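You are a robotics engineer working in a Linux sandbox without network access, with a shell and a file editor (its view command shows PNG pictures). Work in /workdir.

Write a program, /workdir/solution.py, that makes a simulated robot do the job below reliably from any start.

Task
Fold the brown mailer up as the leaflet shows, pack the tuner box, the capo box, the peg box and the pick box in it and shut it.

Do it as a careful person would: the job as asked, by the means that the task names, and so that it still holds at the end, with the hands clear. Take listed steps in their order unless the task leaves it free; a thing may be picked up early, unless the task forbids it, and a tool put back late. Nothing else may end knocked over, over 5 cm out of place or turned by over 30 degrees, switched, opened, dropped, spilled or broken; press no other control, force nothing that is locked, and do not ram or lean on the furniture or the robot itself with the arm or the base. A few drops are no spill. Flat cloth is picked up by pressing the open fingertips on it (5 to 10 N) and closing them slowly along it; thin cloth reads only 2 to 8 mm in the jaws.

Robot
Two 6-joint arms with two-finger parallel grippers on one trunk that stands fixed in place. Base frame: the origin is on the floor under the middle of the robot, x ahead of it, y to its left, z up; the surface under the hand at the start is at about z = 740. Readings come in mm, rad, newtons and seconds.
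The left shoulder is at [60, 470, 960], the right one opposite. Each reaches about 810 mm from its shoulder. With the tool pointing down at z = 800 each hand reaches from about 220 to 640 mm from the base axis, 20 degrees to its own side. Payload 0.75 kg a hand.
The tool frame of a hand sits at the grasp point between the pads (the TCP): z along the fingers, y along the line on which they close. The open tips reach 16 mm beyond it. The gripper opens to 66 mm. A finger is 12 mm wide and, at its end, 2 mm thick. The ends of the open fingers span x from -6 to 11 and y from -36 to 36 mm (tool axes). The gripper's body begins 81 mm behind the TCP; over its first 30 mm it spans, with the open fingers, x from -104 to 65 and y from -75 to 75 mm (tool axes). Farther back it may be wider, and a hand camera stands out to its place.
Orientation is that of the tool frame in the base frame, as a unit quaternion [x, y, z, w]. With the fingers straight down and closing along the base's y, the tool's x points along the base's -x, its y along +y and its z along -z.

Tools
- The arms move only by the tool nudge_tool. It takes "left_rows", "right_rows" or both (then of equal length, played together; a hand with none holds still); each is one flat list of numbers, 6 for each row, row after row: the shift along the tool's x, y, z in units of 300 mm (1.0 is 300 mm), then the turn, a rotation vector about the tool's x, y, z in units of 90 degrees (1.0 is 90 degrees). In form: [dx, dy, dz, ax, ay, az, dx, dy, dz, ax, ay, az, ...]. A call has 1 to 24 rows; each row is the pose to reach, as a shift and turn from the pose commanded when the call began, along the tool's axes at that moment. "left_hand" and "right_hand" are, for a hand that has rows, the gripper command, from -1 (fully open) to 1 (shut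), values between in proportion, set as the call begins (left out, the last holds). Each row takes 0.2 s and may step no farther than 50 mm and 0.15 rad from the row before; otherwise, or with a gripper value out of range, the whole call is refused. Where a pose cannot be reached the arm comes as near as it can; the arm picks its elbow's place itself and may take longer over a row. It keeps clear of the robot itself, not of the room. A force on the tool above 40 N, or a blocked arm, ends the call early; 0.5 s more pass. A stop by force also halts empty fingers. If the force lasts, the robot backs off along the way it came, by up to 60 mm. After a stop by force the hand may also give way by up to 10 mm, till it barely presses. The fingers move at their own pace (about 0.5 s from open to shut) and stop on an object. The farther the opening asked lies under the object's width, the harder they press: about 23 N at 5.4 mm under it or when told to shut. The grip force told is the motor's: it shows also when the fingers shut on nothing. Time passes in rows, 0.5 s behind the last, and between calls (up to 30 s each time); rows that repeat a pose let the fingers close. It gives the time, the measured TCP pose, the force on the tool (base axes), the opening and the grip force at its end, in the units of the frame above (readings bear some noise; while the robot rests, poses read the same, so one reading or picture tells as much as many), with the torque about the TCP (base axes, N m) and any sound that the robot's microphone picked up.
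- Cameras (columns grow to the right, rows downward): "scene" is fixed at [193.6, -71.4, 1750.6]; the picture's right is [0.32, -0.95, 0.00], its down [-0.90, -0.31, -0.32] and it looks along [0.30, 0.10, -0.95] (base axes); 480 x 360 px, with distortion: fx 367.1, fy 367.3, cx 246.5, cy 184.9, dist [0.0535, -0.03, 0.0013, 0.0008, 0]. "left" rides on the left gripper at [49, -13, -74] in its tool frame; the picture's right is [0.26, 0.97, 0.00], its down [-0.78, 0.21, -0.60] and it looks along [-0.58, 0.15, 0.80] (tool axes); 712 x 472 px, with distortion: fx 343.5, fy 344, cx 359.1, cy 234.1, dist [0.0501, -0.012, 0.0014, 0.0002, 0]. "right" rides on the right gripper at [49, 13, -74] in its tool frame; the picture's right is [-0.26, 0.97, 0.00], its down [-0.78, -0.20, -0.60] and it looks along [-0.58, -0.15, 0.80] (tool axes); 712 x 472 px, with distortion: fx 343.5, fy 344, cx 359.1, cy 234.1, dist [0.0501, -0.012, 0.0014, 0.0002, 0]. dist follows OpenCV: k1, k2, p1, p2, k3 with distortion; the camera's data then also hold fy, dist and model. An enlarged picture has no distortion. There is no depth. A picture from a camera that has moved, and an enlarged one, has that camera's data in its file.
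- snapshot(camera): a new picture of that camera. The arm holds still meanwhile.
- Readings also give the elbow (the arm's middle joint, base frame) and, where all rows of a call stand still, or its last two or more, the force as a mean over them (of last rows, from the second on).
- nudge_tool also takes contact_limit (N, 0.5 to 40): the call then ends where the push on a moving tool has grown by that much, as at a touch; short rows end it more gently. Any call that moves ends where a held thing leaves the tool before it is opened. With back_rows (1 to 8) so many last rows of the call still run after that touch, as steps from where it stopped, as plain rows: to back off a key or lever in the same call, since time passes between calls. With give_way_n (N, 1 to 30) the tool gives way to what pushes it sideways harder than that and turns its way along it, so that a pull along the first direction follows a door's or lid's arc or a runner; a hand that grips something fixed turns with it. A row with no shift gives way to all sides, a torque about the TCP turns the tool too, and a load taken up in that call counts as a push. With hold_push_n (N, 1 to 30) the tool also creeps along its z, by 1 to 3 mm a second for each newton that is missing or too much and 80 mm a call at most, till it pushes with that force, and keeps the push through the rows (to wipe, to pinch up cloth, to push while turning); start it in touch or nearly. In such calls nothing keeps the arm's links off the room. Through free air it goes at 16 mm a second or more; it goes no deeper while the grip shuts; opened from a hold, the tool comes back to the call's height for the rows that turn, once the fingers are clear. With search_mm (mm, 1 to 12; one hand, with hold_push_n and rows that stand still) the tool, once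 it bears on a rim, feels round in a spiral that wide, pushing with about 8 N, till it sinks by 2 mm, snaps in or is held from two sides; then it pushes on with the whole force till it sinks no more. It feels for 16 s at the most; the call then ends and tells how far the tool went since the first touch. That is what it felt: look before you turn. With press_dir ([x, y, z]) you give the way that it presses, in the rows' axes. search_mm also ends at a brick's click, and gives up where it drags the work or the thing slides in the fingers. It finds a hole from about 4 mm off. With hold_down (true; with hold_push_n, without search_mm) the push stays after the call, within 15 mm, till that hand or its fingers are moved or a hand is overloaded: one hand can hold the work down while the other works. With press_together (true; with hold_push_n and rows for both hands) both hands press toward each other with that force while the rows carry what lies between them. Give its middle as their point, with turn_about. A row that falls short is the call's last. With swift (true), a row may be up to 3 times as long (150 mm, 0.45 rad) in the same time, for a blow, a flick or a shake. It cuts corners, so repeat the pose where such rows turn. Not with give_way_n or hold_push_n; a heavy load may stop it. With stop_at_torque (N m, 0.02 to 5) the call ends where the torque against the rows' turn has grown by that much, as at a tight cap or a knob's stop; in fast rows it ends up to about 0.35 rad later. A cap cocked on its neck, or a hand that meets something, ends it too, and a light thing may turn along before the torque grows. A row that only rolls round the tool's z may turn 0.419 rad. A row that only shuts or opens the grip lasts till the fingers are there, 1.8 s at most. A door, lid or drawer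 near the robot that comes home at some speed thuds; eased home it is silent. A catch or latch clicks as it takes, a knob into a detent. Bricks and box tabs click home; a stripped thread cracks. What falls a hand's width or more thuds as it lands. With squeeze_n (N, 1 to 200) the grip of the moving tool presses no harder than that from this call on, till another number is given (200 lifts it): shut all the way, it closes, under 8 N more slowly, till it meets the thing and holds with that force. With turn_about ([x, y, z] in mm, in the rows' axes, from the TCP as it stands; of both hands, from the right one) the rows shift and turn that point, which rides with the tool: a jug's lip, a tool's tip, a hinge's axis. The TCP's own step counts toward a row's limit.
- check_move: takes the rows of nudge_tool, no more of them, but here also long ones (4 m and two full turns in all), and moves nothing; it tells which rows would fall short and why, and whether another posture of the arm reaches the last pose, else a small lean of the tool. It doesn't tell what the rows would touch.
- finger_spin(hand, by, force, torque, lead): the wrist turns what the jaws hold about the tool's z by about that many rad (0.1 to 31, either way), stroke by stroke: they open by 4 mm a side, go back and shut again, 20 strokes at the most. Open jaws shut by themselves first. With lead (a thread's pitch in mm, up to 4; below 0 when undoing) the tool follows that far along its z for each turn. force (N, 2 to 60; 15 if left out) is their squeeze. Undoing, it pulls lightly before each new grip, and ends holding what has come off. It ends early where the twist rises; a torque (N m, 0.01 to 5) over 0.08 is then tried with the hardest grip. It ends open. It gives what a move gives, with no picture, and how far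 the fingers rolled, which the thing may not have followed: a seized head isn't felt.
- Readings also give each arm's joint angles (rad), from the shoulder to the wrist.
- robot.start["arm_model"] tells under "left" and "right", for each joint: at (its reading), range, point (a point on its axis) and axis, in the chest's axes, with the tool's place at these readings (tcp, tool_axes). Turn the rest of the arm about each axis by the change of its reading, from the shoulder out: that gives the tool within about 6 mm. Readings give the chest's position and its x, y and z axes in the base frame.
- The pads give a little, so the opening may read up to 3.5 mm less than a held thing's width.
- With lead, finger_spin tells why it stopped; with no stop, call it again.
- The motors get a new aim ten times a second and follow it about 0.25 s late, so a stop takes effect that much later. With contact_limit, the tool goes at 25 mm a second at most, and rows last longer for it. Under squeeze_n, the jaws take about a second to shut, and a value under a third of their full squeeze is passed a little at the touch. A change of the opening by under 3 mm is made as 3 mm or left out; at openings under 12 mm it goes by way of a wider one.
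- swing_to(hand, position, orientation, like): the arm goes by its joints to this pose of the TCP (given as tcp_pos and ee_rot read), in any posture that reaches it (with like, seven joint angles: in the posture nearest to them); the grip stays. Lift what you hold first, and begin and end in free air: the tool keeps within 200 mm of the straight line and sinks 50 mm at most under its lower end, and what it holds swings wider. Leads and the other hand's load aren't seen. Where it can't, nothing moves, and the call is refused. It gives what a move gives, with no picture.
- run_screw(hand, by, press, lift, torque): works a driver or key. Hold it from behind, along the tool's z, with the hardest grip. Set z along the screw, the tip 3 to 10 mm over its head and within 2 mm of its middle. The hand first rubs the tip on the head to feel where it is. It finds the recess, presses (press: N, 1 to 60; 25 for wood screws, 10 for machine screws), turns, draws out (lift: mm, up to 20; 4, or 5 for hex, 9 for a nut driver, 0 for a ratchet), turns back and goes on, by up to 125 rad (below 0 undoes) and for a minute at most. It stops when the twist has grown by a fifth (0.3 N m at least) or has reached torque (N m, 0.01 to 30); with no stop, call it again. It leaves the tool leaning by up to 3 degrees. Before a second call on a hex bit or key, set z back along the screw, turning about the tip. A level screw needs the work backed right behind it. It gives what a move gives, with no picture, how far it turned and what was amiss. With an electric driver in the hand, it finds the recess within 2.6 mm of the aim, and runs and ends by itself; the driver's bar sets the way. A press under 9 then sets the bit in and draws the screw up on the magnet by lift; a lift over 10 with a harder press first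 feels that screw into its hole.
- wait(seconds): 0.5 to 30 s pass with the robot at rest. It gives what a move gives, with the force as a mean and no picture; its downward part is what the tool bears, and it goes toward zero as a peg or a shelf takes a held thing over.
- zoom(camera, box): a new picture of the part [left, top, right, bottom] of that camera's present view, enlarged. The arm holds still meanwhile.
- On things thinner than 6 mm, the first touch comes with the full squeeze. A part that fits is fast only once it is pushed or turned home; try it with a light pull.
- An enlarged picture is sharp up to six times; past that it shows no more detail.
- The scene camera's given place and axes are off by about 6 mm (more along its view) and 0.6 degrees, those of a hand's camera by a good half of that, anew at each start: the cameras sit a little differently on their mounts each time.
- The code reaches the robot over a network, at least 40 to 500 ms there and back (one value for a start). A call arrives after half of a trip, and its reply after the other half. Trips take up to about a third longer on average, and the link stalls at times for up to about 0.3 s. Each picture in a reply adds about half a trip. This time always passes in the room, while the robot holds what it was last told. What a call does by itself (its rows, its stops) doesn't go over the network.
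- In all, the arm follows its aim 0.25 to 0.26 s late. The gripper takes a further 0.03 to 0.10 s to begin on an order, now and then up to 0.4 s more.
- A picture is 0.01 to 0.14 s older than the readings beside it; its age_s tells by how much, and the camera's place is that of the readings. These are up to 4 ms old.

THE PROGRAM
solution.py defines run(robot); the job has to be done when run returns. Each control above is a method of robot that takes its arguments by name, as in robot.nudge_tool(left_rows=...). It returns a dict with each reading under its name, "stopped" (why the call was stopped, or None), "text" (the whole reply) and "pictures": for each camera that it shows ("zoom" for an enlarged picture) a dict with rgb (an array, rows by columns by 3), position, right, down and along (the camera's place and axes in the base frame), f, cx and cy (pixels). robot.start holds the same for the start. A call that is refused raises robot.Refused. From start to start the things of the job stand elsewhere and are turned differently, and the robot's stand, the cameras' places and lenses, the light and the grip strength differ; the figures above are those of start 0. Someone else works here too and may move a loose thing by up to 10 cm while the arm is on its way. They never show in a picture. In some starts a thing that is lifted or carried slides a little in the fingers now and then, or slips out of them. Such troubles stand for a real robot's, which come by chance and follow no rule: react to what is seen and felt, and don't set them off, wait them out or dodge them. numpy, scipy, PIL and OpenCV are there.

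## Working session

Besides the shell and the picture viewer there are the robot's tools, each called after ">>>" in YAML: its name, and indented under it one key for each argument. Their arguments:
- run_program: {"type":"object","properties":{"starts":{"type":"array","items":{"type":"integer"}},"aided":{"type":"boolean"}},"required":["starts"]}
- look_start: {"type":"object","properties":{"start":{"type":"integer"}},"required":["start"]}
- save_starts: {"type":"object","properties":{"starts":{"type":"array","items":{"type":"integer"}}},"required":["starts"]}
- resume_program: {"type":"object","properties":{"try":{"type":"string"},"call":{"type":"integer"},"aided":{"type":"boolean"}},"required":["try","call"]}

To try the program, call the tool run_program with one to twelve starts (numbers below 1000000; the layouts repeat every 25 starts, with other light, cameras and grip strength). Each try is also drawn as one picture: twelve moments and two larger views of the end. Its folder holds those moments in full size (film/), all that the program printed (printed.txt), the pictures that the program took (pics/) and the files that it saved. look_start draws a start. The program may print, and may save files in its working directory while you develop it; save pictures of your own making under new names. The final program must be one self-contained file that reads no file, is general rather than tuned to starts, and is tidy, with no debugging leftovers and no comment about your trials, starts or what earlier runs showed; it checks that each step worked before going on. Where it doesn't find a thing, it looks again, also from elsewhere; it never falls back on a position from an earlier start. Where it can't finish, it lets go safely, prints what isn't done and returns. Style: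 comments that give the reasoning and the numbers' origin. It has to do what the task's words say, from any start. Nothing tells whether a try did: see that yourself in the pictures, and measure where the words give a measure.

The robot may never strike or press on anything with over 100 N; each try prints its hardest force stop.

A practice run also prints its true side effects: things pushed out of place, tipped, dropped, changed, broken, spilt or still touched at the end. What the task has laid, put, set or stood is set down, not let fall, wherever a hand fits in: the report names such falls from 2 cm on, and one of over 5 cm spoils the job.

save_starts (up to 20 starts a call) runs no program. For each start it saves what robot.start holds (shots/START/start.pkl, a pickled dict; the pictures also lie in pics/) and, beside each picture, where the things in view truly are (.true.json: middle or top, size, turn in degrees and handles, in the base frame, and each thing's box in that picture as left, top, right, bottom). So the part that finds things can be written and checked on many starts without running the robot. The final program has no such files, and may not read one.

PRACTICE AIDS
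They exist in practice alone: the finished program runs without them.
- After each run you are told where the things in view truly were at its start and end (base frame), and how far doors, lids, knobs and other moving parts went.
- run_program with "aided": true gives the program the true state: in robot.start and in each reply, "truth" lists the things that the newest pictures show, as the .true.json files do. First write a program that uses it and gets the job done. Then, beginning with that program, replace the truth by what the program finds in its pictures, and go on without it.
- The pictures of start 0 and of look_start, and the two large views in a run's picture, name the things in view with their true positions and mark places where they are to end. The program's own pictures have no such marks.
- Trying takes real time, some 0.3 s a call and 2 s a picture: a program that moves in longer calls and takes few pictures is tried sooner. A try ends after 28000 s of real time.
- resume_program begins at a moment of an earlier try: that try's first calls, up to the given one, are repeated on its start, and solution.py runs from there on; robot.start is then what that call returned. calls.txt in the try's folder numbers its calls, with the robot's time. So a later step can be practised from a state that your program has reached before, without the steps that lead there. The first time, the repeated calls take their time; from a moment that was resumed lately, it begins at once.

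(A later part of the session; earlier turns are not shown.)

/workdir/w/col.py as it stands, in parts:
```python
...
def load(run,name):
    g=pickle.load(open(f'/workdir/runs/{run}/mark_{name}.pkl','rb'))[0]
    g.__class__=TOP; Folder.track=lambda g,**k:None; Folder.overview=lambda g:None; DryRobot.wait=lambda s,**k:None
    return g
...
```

View /workdir/w/a.png

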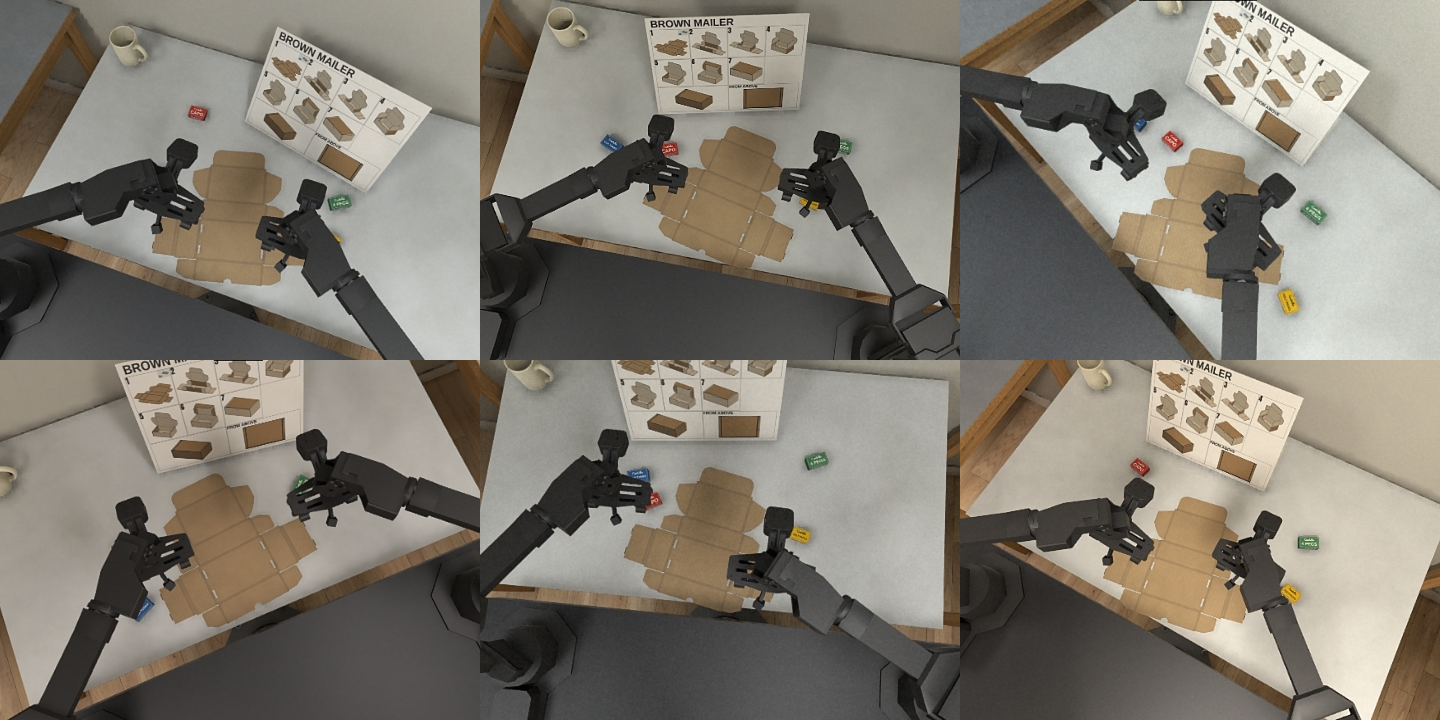

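```bash
cd /workdir/w; python3 -c "
import json
T=json.load(open('/workdir/shots/3/pics/000_left.true.json')); print(str(T)[-900:])"
```

```text
3.0, 741.0], 'now': 0.0, 'shut_open': [90.0, 0.0]}, {'name': 'brown mailer right wall top', 'centre': [304.0, -170.0, 741.0], 'moves': 'turns', 'axis': [-0.98, 0.22, 0.0], 'pivot': [305.0, -167.0, 741.0], 'now': 0.0, 'shut_open': [90.0, 0.0]}, {'name': 'brown mailer front wall', 'centre': [256.0, -2.0, 741.0], 'moves': 'turns', 'axis': [0.22, 0.98, 0.0], 'pivot': [283.0, -8.0, 741.0], 'now': 0.0, 'shut_open': [90.0, 0.0]}, {'name': 'brown mailer right back ear', 'centre': [393.0, -150.0, 741.0], 'handles': [[385.0, -167.0, 741.0]], 'moves': 'turns', 'axis': [-0.98, 0.22, 0.0], 'pivot': [401.0, -126.0, 741.0], 'now': 0.0, 'shut_open': [90.0, 0.0], 'box': [11, 5, 83, 88]}, {'name': 'brown mailer right outer wall', 'centre': [311.0, -139.0, 741.0], 'moves': 'turns', 'axis': [-0.98, 0.22, 0.0], 'pivot': [317.0, -111.0, 741.0], 'now': -0.0, 'shut_open': [90.0, 0.0], 'box': [-5, -9, 77, 27]}]}
```

```bash
cd /workdir; ls -la w w/src; wc -l w/src/*.py; ls runs | tail -20
```

```text
w:
total 11224
drwxr-xr-x 5 agent agent    4096 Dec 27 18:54 .
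drwxr-xr-x 7 agent agent    4096 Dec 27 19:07 ..
drwxr-xr-x 2 agent agent    4096 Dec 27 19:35 __pycache__
-rw-r--r-- 1 agent agent 1531169 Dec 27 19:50 a.png
-rw-r--r-- 1 agent agent 1857350 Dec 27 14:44 b.png
-rw-r--r-- 1 agent agent    1979 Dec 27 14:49 base.py
drwxr-xr-x 2 agent agent    4096 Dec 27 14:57 cache
-rw-r--r-- 1 agent agent    6829 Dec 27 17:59 col.py
-rw-r--r-- 1 agent agent    2632 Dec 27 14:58 dev.py
-rw-r--r-- 1 agent agent    7249 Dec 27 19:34 dv.py
-rw-r--r-- 1 agent agent 1660976 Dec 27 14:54 fits.pkl
-rw-r--r-- 1 agent agent    3690 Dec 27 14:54 flat.py
-rw-r--r-- 1 agent agent    1818 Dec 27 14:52 kin.py
-rw-r--r-- 1 agent agent 2273604 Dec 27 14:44 m0.png
-rw-r--r-- 1 agent agent 2263593 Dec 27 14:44 m1.png
-rw-r--r-- 1 agent agent 1804357 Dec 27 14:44 m2.png
-rwxr-xr-x 1 agent agent     760 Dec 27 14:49 mo.py
-rw-r--r-- 1 agent agent    2701 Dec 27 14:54 model.py
-rw-r--r-- 1 agent agent     450 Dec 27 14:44 mont.py
-rw-r--r-- 1 agent agent    7036 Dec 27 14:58 rig.py
drwxr-xr-x 3 agent agent    4096 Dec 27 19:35 src
-rw-r--r-- 1 agent agent     271 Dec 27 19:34 t1.py
-rw-r--r-- 1 agent agent    1758 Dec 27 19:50 t2.py
-rw-r--r-- 1 agent agent     539 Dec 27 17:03 tb.py
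-rw-r--r-- 1 agent agent    1403 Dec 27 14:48 top.py

w/src:
total 88
drwxr-xr-x 3 agent agent  4096 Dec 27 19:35 .
drwxr-xr-x 5 agent agent  4096 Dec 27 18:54 ..
drwxr-xr-x 2 agent agent  4096 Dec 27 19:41 __pycache__
-rw-r--r-- 1 agent agent  1617 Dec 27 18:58 a_geom.py
-rw-r--r-- 1 agent agent 15075 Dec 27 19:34 b_arm.py
-rw-r--r-- 1 agent agent  4587 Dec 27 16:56 c_model.py
-rw-r--r-- 1 agent agent 10625 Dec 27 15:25 d_see.py
-rw-r--r-- 1 agent agent  7499 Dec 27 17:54 e_look.py
-rw-r--r-- 1 agent agent 13424 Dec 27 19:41 f_fold.py
-rw-r--r-- 1 agent agent 10348 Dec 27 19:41 g_sides.py
   67 w/src/a_geom.py
  298 w/src/b_arm.py
   93 w/src/c_model.py
  213 w/src/d_see.py
  140 w/src/e_look.py
  252 w/src/f_fold.py
  203 w/src/g_sides.py
 1266 total
038_start1
039_start12
040_start12
041_start12
042_start12
043_start12
044_start12
045_start12
046_start12
047_start12
048_start12
049_start12
050_start12
051_start12
052_start12
053_start12
054_start12
055_start12
056_start12
057_start12
```

```bash
cd /workdir/w; cat src/a_geom.py src/b_arm.py src/c_model.py
```

```text
import re
from collections import namedtuple

import numpy as np
import cv2
from scipy.interpolate import interp1d
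from scipy.ndimage import map_coordinates
from scipy.optimize import least_squares
from scipy.spatial.transform import Rotation

# --------------------------------------------------------------------------
# Small geometry helpers. Lengths are in mm throughout.
# --------------------------------------------------------------------------
TABLE = 740.0                          # height of the table top, from the task
UP = np.array([0.0, 0.0, 1.0])
MIRROR = np.diag([1.0, -1.0, 1.0])
LEFT, RIGHT = 1, -1                    # a side is the sign of y
HAND = {LEFT: 'left', RIGHT: 'right'}


class Trouble(Exception):
    """A step could not be done; the text says which."""


def sin(deg):
    return np.sin(np.radians(deg))


def cos(deg):
    return np.cos(np.radians(deg))


def unit(v):
    v = np.asarray(v, float)
    return v / np.linalg.norm(v)


def rot(v):
    """Rotation matrix of a rotation vector."""
    return cv2.Rodrigues(np.asarray(v, float))[0]


def rotvec(R):
    return Rotation.from_matrix(R).as_rotvec()


def rot_y(a):
    c, s = np.cos(a), np.sin(a)
    return np.array([[c, 0, s], [0, 1, 0], [-s, 0, c]])


def rot_z(a):
    c, s = np.cos(a), np.sin(a)
    return np.array([[c, -s, 0], [s, c, 0], [0, 0, 1]])


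def wrap(a):
    return (a + np.pi) % (2 * np.pi) - np.pi


def frame(z, y):
    """Tool axes with the fingers along z, closing as nearly along y as can be."""
    z = unit(z)
    y = unit(y - z * np.dot(y, z))
    return np.column_stack([np.cross(y, z), y, z])


from a_geom import *
# --------------------------------------------------------------------------
# Kinematics. Link lengths and ranges are those of robot.start["arm_model"];
# its third joint never moves and is left out.
# --------------------------------------------------------------------------
LOW = np.array([-3.054, -1.815, 0.035, -3.054, -1.832, -3.054])
HIGH = np.array([3.054, 1.222, 3.107, 3.054, 2.199, 3.054])
WRIST_DOWN = np.array([0, 0, 0, 0, 1.5, 0])      # picks the unflipped wrist
DOWN = frame(-UP, [0, 1, 0])

# A joint stops short of its aim by its friction (rad), and sags by its load
# (rad per mm of lever). Both are added to every command, which brings the
# fingertips from about 8 mm to about 1.5 mm of the wanted path.
FRICTION = np.array([2.7, 11.5, 6.5, 2.5, 2.5, 2.5]) * 1e-3
SAG = np.array([0, 38, 24, 25, 25, 0]) * 1e-6
# Stiffness of the joints (N mm per rad), from the force read against their lag.
STIFFNESS = np.array([65, 200, 190, 15, 45, 10]) * 1e3
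NO_PUSH = np.zeros(3)


def shoulder(side):
    return np.array([60.0, 470.0 * side, 960.0])


def chain(side, q):
    """Points on the joint axes, the axes, and the pose of the TCP."""
    s, top = -side, shoulder(side)
    waist = rot_z(s * q[0])
    upper = waist @ rot_y(q[1])
    fore = upper @ rot_y(q[2])
    rolled = fore @ rot_z(s * q[3])
    tool = rolled @ rot_y(q[4]) @ rot_z(s * q[5])
    elbow = top + upper @ [60, 0, 300]
    wrist = elbow + 300 * fore[:, 2]
    points = np.array([top, top, elbow, elbow, wrist, wrist])
    axes = np.array([s * UP, waist[:, 1], waist[:, 1], s * fore[:, 2], rolled[:, 1], s * tool[:, 2]])
    return points, axes, wrist + 200 * tool[:, 2], tool


def forward(side, q):
    return chain(side, q)[2:]


def postures(side, p, R):
    """Both wrist postures that give the pose, with the elbow up."""
    s, w = -side, p - 200 * R[:, 2] - shoulder(side)
    upper, bend = np.hypot(60, 300), np.arctan2(60, 300)
    c = (w @ w - upper ** 2 - 300 ** 2) / (600 * upper)
    if abs(c) > 1:
        return []
    e = np.arccos(c)
    q0 = np.arctan2(w[1], w[0])
    q1 = np.arctan2(np.hypot(w[0], w[1]), w[2]) - np.arctan2(300 * np.sin(e), upper + 300 * c) - bend
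    M = (rot_z(q0) @ rot_y(q1 + e + bend)).T @ R
    q3, q4, q5 = np.arctan2(M[1, 2], M[0, 2]), np.arccos(np.clip(M[2, 2], -1, 1)), np.arctan2(M[2, 1], -M[2, 0])
    return [np.array([s * q0, q1, e + bend, s * q3, q4, s * q5]),
            np.array([s * q0, q1, e + bend, wrap(s * q3 + np.pi), -q4, wrap(s * q5 + np.pi)])]


def lead(side, q, push=NO_PUSH):
    """How far the command has to lead the joints to bear the arm's weight and push (N) with the fingertips."""
    points, axes, tcp, tool = chain(side, q)
    load = np.array([tcp, points[4], tcp, tcp, tcp, tcp])
    return (SAG * np.cross(axes, load - points)[:, 2]
            + np.cross(axes, tcp + 16 * tool[:, 2] - points) @ push / STIFFNESS)


def joint_line(start, end):
    """Joints turning evenly, but the two rolls wait while the wrist is stretched: there a pose doesn't tell them apart."""
    line = np.linspace(start, end, 60)
    progress = np.r_[0, np.cumsum(np.clip(np.abs(line[1:, 4]) - 0.2, 1e-3, 0.3))]
    line[:, [3, 5]] = start[[3, 5]] + np.outer(progress / progress[-1], (end - start)[[3, 5]])
    return line


# What calibration finds for an arm, and how large each part may be: joint zeros
# (rad), the shoulder's place (mm) and lean (rad), the camera's place and turn.
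ERROR_SPREAD = np.array([0.02, 0.01, 0.015, 0.05, 0.04, 0.05, 3, 3, 3, 0.007, 0.007,
                         3, 3, 3, 0.005, 0.005, 0.005])


Pose = namedtuple('Pose', 'p R push', defaults=[NO_PUSH])


def between(a, b, t):
    a, b = Pose(*a), Pose(*b)
    return Pose(a.p + t * (b.p - a.p), a.R @ rot(t * rotvec(a.R.T @ b.R)), a.push + t * (b.push - a.push))


def steps_between(a, b, step, turn):
    """Rows needed at `step` mm, `turn` rad and 6 N a row."""
    a, b = Pose(*a), Pose(*b)
    return 1 + int(max(np.linalg.norm(b.p - a.p) / step, np.linalg.norm(rotvec(a.R.T @ b.R)) / turn,
                       np.linalg.norm(b.push - a.push) / 6))


def moved(pose, by, push=NO_PUSH):
    return Pose(pose[0] + by, pose[1], push)


def withdrawn(pose, by):
    """The pose drawn back along the fingers."""
    return moved(pose, -by * pose[1][:, 2])


class Arm:
    """One arm: its readings, its last command and its calibration."""

    def __init__(self, side, start):
        self.side, self.name = side, HAND[side]
        self.errors = np.zeros(len(ERROR_SPREAD))
        self.read(start)
        self.wanted = self.q.copy()             # what the joints should read
        self.push = NO_PUSH
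        self.command = self.q + lead(side, self.q)
        self.in_step = False                    # is `command` known exactly?
        picture = start['pictures'][self.name]
        p, R = forward(side, self.q)
        view = np.column_stack([picture['right'], picture['down'], picture['along']])
        self.mount = R.T @ (picture['position'] - p), Rotation.from_matrix(R.T @ view).as_matrix()

    def read(self, reply):
        """Take the readings; the TCP reading refines the rounded joint angles."""
        q = np.delete(np.array(reply[self.name + '_joint angles']), 2)
        p = np.array(reply[self.name + '_tcp_pos'])
        R = Rotation.from_quat(reply[self.name + '_ee_rot']).as_matrix()
        points, axes, tcp, tool = chain(self.side, q)
        J = np.vstack([np.cross(axes, tcp - points).T, 100 * axes.T, 30 * np.eye(6)])
        miss = np.r_[p - tcp, 100 * rotvec(R @ tool.T), np.zeros(6)]
        self.q = q + np.linalg.lstsq(J, miss, rcond=None)[0]
        self.width, self.squeeze = reply[self.name + '_width'], reply[self.name + '_grip_force']
        self.force = np.array(reply[self.name + '_wrist_force'])

    def pose(self, q=None, errors=None):
        """Where the TCP truly is at these joint readings (by default the present ones)."""
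        errors = self.errors if errors is None else errors
        p, R = forward(self.side, (self.q if q is None else q) + errors[:6])
        lean, top = rot([*errors[9:11], 0]), shoulder(self.side)
        return lean @ (p - top) + top + errors[6:9], lean @ R

    def aim(self):
        """Where the TCP was last sent."""
        return Pose(*self.pose(self.wanted), self.push)

    def postures(self, pose):
        """All joint readings within range that put the TCP at a true pose."""
        lean, top = rot([*self.errors[9:11], 0]).T, shoulder(self.side)
        found = postures(self.side, lean @ (pose[0] - top - self.errors[6:9]) + top, lean @ pose[1])
        found = [q - self.errors[:6] for q in found]
        return [q for q in found if (q > LOW + 0.03).all() and (q < HIGH - 0.03).all()]

    def joints_for(self, pose, near=WRIST_DOWN):
        """The posture nearest to `near`, or None if the pose is out of reach."""
        return min(self.postures(pose), key=lambda q: np.abs(q - near).sum(), default=None)

    def follow(self, q, pose):
        """The joints at a pose close to that of q."""
        found = self.joints_for(pose, q)
        if found is None or np.abs(found - q).max() > 1:
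            raise Trouble('the %s hand cannot reach %s' % (self.name, np.round(pose[0])))
        return found

    def posture_for(self, way):
        """The nearest posture at the first pose from which the arm can follow all the others."""
        for start in sorted(self.postures(way[0]), key=lambda q: np.abs(q - self.wanted).sum() + abs(q[3])):
            try:
                q = start
                for a, b in zip(way, way[1:]):
                    for t in np.linspace(0, 1, 1 + steps_between(a, b, 15, 0.07))[1:]:
                        q = self.follow(q, between(a, b, t))
                return start
            except Trouble:
                pass
        raise Trouble('the %s hand cannot work at %s' % (self.name, np.round(way[0][0])))

    def camera(self, picture, q=None, errors=None):
        """The picture with its camera put where it truly was."""
        errors = self.errors if errors is None else errors
        p, R = self.pose(q, errors)
        view = R @ rot(errors[14:]) @ self.mount[1]
        return dict(picture, position=p + R @ (self.mount[0] + errors[11:14]),
                    right=view[:, 0], down=view[:, 1], along=view[:, 2])


class Arms:
    """Moves both arms along true paths. A `ways` maps a side to its poses."""

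    def __init__(self, robot):
        self.robot = robot
        self.arm = {side: Arm(side, robot.start) for side in HAND}
        self.heard = []

    def take(self, reply):
        for arm in self.arm.values():
            arm.read(reply)
        self.heard += re.findall(r'\w+', ' '.join(re.findall(r'heard: (.*)', reply['text'])))
        return reply

    def synchronise(self, arm):
        """Rows count from the last command, which is never reported; swing_to sets it outright."""
        p, R = forward(arm.side, arm.command)
        try:
            self.take(self.robot.swing_to(hand=arm.name, position=p.tolist(), orientation=Rotation.from_matrix(R).as_quat().tolist(),
                                          like=np.insert(arm.command, 2, 0).tolist()))
            arm.in_step = True
        except self.robot.Refused:
            arm.in_step = False

    def send(self, paths, **options):
        """Run paths of (joints, push), one entry a row. Returns the rows done and why it stopped, or None."""
        count = max(len(path) for path in paths.values())
        plans = {}
        for side, path in paths.items():
            path = [(self.arm[side].wanted, self.arm[side].push), *path, *[path[-1]] * (count + 2 - len(path))]
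            aims = np.array([q + lead(side, q, push) for q, push in path])
            way = np.clip(np.diff(aims, axis=0) / 3e-4, -1, 1)
            way[-2] = way[-3]                   # push till the joints are there, then relax
            plans[side] = [(*step, aim + FRICTION * w) for step, aim, w in zip(path[1:], aims[1:], way)]
        for part in np.array_split(np.arange(count + 2), (count + 25) // 24):
            for side, plan in plans.items():
                arm = self.arm[side]
                p0, R0 = forward(side, arm.command)
                poses = [forward(side, plan[i][2]) for i in part]
                rows = [np.r_[R0.T @ (p - p0) / 300, rotvec(R0.T @ R) / (np.pi / 2)] for p, R in poses]
                options[arm.name + '_rows'] = np.concatenate(rows).tolist()
            reply = self.take(self.robot.nudge_tool(**options))
            stopped = reply['stopped'] or ('out of reach' in reply['text'] and 'a row fell short')
            if stopped:
                for arm in self.arm.values():   # a stop drops the commands of both arms
                    arm.wanted, arm.push, arm.command = arm.q, NO_PUSH, arm.q + lead(arm.side, arm.q)
                for arm in self.arm.values():
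                    self.synchronise(arm)
                row = re.search(r'row (\d+)', stopped)
                return part[0] + (int(row.group(1)) - 1 if row else 0), stopped
            for side, plan in plans.items():
                self.arm[side].wanted, self.arm[side].push, self.arm[side].command = plan[part[-1]]
        return count, None

    def play(self, paths, jaws=None, **options):
        """Like send, but goes on after a force stop that happens on the path.

        The force read includes up to 20 N of joint friction, so a firm press can trip the limit."""
        for side, width in (jaws or {}).items():
            options[HAND[side] + '_hand'] = float(np.clip(1 - width / 33, -1, 1))
        holding = {side: [(arm.wanted, arm.push)] for side, arm in self.arm.items() if arm.push.any()}
        for _ in range(3):
            done, stopped = self.send(paths, **options)
            if not stopped:
                return
            paths = {side: path[max(0, min(done - 1, len(path) - 1)):] for side, path in {**holding, **paths}.items()}
            off = max(np.linalg.norm(forward(side, path[0][0])[0] - forward(side, self.arm[side].q)[0]) for side, path in paths.items())
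            if 'left the tool' in stopped and off < 25:
                continue                        # a panel that springs away from the jaws counts as lost, too
            if 'force' not in stopped or off > 15 or not holding and not any(path[0][1].any() for path in paths.values()):
                break
            paths = {side: [(path[0][0], 0.4 * path[0][1])] + [(q, 0.85 * push) for q, push in path] for side, path in paths.items()}
        raise Trouble('the move was stopped: ' + stopped)

    def move(self, ways, step=10.0, turn=0.07, **options):
        """Go straight through the poses, `step` mm and `turn` rad a row at most."""
        now = {side: self.arm[side].aim() for side in ways}
        paths = {side: [(self.arm[side].wanted, self.arm[side].push)] for side in ways}
        for k in range(max(len(way) for way in ways.values())):
            goal = {side: way[min(k, len(way) - 1)] for side, way in ways.items()}
            n = max(steps_between(now[side], goal[side], step, turn) for side in ways)
            for side, path in paths.items():
                for t in np.arange(1, n + 1) / n:
                    pose = between(now[side], goal[side], t)
                    path.append((self.arm[side].follow(path[-1][0], pose), pose.push))
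            now = goal
        self.play({side: path[1:] for side, path in paths.items()}, **options)

    def swing(self, ways, **options):
        """Go through free air to the first pose of each way, in a posture that allows the rest of it."""
        goals = {side: self.arm[side].posture_for(way) for side, way in ways.items()}
        lines = {side: joint_line(self.arm[side].wanted, q) for side, q in goals.items()}
        # A row may step 50 mm and 0.15 rad; the rest is left for the friction term.
        rows = 0
        for side, line in lines.items():
            poses = [forward(side, q) for q in line]
            rows = np.maximum(rows, [max(np.linalg.norm(a[0] - b[0]) / 32, np.linalg.norm(rotvec(a[1].T @ b[1])) / 0.11, jump / 0.2)
                                     for a, b, jump in zip(poses, poses[1:], np.abs(np.diff(line, axis=0)).max(1))])
        rows = np.r_[0, np.cumsum(rows + 1e-6)]
        at = np.linspace(0, rows[-1], 2 + int(rows[-1]))[1:]
        self.play({side: [(q, NO_PUSH) for q in interp1d(rows, line, axis=0)(at)] for side, line in lines.items()}, **options)
        for side, q in goals.items():
            arm = self.arm[side]
            if not arm.in_step or np.abs(arm.q - q).max() > 0.5:
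                self.synchronise(arm)

    def grip(self, jaws, **options):
        """Set the openings (mm) and give the fingers time to get there."""
        self.play({side: [(self.arm[side].wanted, self.arm[side].push)] * 3 for side in jaws}, jaws, **options)

    def park(self, *sides):
        """Take the hands up and out of the scene camera's view of the work."""
        self.swing({side: [(np.array([290.0, 390.0 * side, 1010.0]), DOWN)] for side in sides or HAND})

from b_arm import *
# --------------------------------------------------------------------------
# The mailer. Its own axes: origin in the middle of the floor panel, u toward
# the lid, v to the left, z up from the table. The outlines were measured on
# pictures of the flat blank. A fold angle is 0 when flat, 90 when made.
# --------------------------------------------------------------------------
CARD = 3.0                     # thickness
HINGE_Z = CARD / 2             # creases lie in the card's middle plane
WALL_U = 55.5                  # creases of the front and back wall
EAR_V, OUTER_V, TOP_V, INNER_V, EDGE_V = 90.0, 93.3, 150.4, 157.0, 211.3
LID_U, FLAP_U, WING_V = 112.3, 218.5, 82.1
TAG = {LEFT: 'L', RIGHT: 'R'}


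def make_panels():
    """name -> (parent, point on the crease, crease axis, flat outline)."""
    def flip(points, su, sv):
        return [(su * u, sv * v) for u, v in points]

    def strip(u0, u1, v0, v1):
        return [(-u0, v0), (u0, v0), (u1, v1), (-u1, v1)]

    notch = [(-112 + 11 * sin(a), 11 * cos(a)) for a in range(0, 181, 45)]
    flap = [(FLAP_U, 76.8), (249.5, 76.8), (259.5, 74.1), (266.8, 66.8), (269.5, 56.8)]
    ear = [(58.8, EAR_V), (58.8, 137), (62, 140.2), (94.5, 140.2), (108, 116), (110.5, EAR_V)]
    wing = [(114.8, WING_V), (118, 95), (128, 108), (143, 120), (160, 129.2), (196, 129.2), (212.5, WING_V)]
    panels = {
        'floor': (None, None, None, strip(WALL_U, WALL_U, -OUTER_V, OUTER_V)),
        'front': ('floor', (-WALL_U, 0), (0, 1),
                  [(-WALL_U, -EAR_V), (-WALL_U, EAR_V), (-112, EAR_V)] + notch + [(-112, -EAR_V)]),
        'back': ('floor', (WALL_U, 0), (0, -1), [(WALL_U, -EAR_V), (WALL_U, EAR_V), (LID_U, EAR_V), (LID_U, -EAR_V)]),
        'lid': ('back', (LID_U, 0), (0, -1), [(LID_U, -WING_V), (LID_U, WING_V), (FLAP_U, WING_V), (FLAP_U, -WING_V)]),
        'flap': ('lid', (FLAP_U, 0), (0, -1), flap + flip(flap[::-1], 1, -1)),
    }
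    for s, t in TAG.items():
        panels['backear' + t] = ('back', (0, EAR_V * s), (s, 0), flip(ear, 1, s))
        panels['frontear' + t] = ('front', (0, EAR_V * s), (s, 0), flip(ear, -1, s))
        panels['outer' + t] = ('floor', (0, OUTER_V * s), (s, 0), strip(56.5, 56.5, OUTER_V * s, TOP_V * s))
        panels['top' + t] = ('outer' + t, (0, TOP_V * s), (s, 0), strip(53, 52.6, TOP_V * s, INNER_V * s))
        panels['inner' + t] = ('top' + t, (0, INNER_V * s), (s, 0), strip(52.6, 49.6, INNER_V * s, EDGE_V * s))
        panels['wing' + t] = ('lid', (0, WING_V * s), (s, 0), flip(wing, 1, s))
    return panels


PANELS = make_panels()


class Mailer(dict):
    """The mailer's state: x, y (mm) and yaw (degrees) of its floor, how far the floor is
    tipped up about its front crease, and every fold angle."""

    def __missing__(self, name):
        return 0.0

    def but(self, **changes):
        return Mailer(self, **changes)

    def axes(self):
        return rot_z(np.radians(self['yaw'])) @ rot_y(-np.radians(self['tipped']))

    def point(self, uvz):
        front = np.array([self['x'] - WALL_U * cos(self['yaw']), self['y'] - WALL_U * sin(self['yaw']), TABLE])
        return (np.asarray(uvz, float) + [WALL_U, 0, 0]) @ self.axes().T + front

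    def local(self, p):
        return (p - self.point([0, 0, 0])) @ self.axes()

    def placed(self):
        """name -> (R, t) that take flat coordinates, z from the middle plane, to the room."""
        out = {'floor': (self.axes(), self.point([0, 0, HINGE_Z]))}
        for name, (parent, at, axis, _) in PANELS.items():
            if parent:
                R, t = out[parent]
                fold, at = rot(np.radians(self[name]) * np.array([*axis, 0.0])), np.array([*at, 0.0])
                out[name] = R @ fold, t + R @ (at - fold @ at)
        return out

    def tcp(self, side, uvz, R, tip, push=NO_PUSH):
        """The TCP pose that puts the tool point `tip` at uvz.

        All is given as for the left hand, and mirrored for the right one."""
        p = np.asarray(uvz, float) - R @ tip
        if side == RIGHT:
            p, R, push = MIRROR @ p, MIRROR @ R @ MIRROR, MIRROR @ push
        return Pose(self.point(p), self.axes() @ R, self.axes() @ push)

    def riding(self, side, panel, uv, R, tip, push=NO_PUSH):
        """Like tcp, but the place and R are given on a panel of the flat blank and fold with it."""
        turn, shift = self.placed()[panel + TAG[side] * (panel not in PANELS)]
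        flip = np.eye(3) if side == LEFT else MIRROR
        return Pose(turn @ flip @ (np.array([*uv, 0.0]) - R @ tip) + shift, turn @ flip @ R @ flip, push)
```

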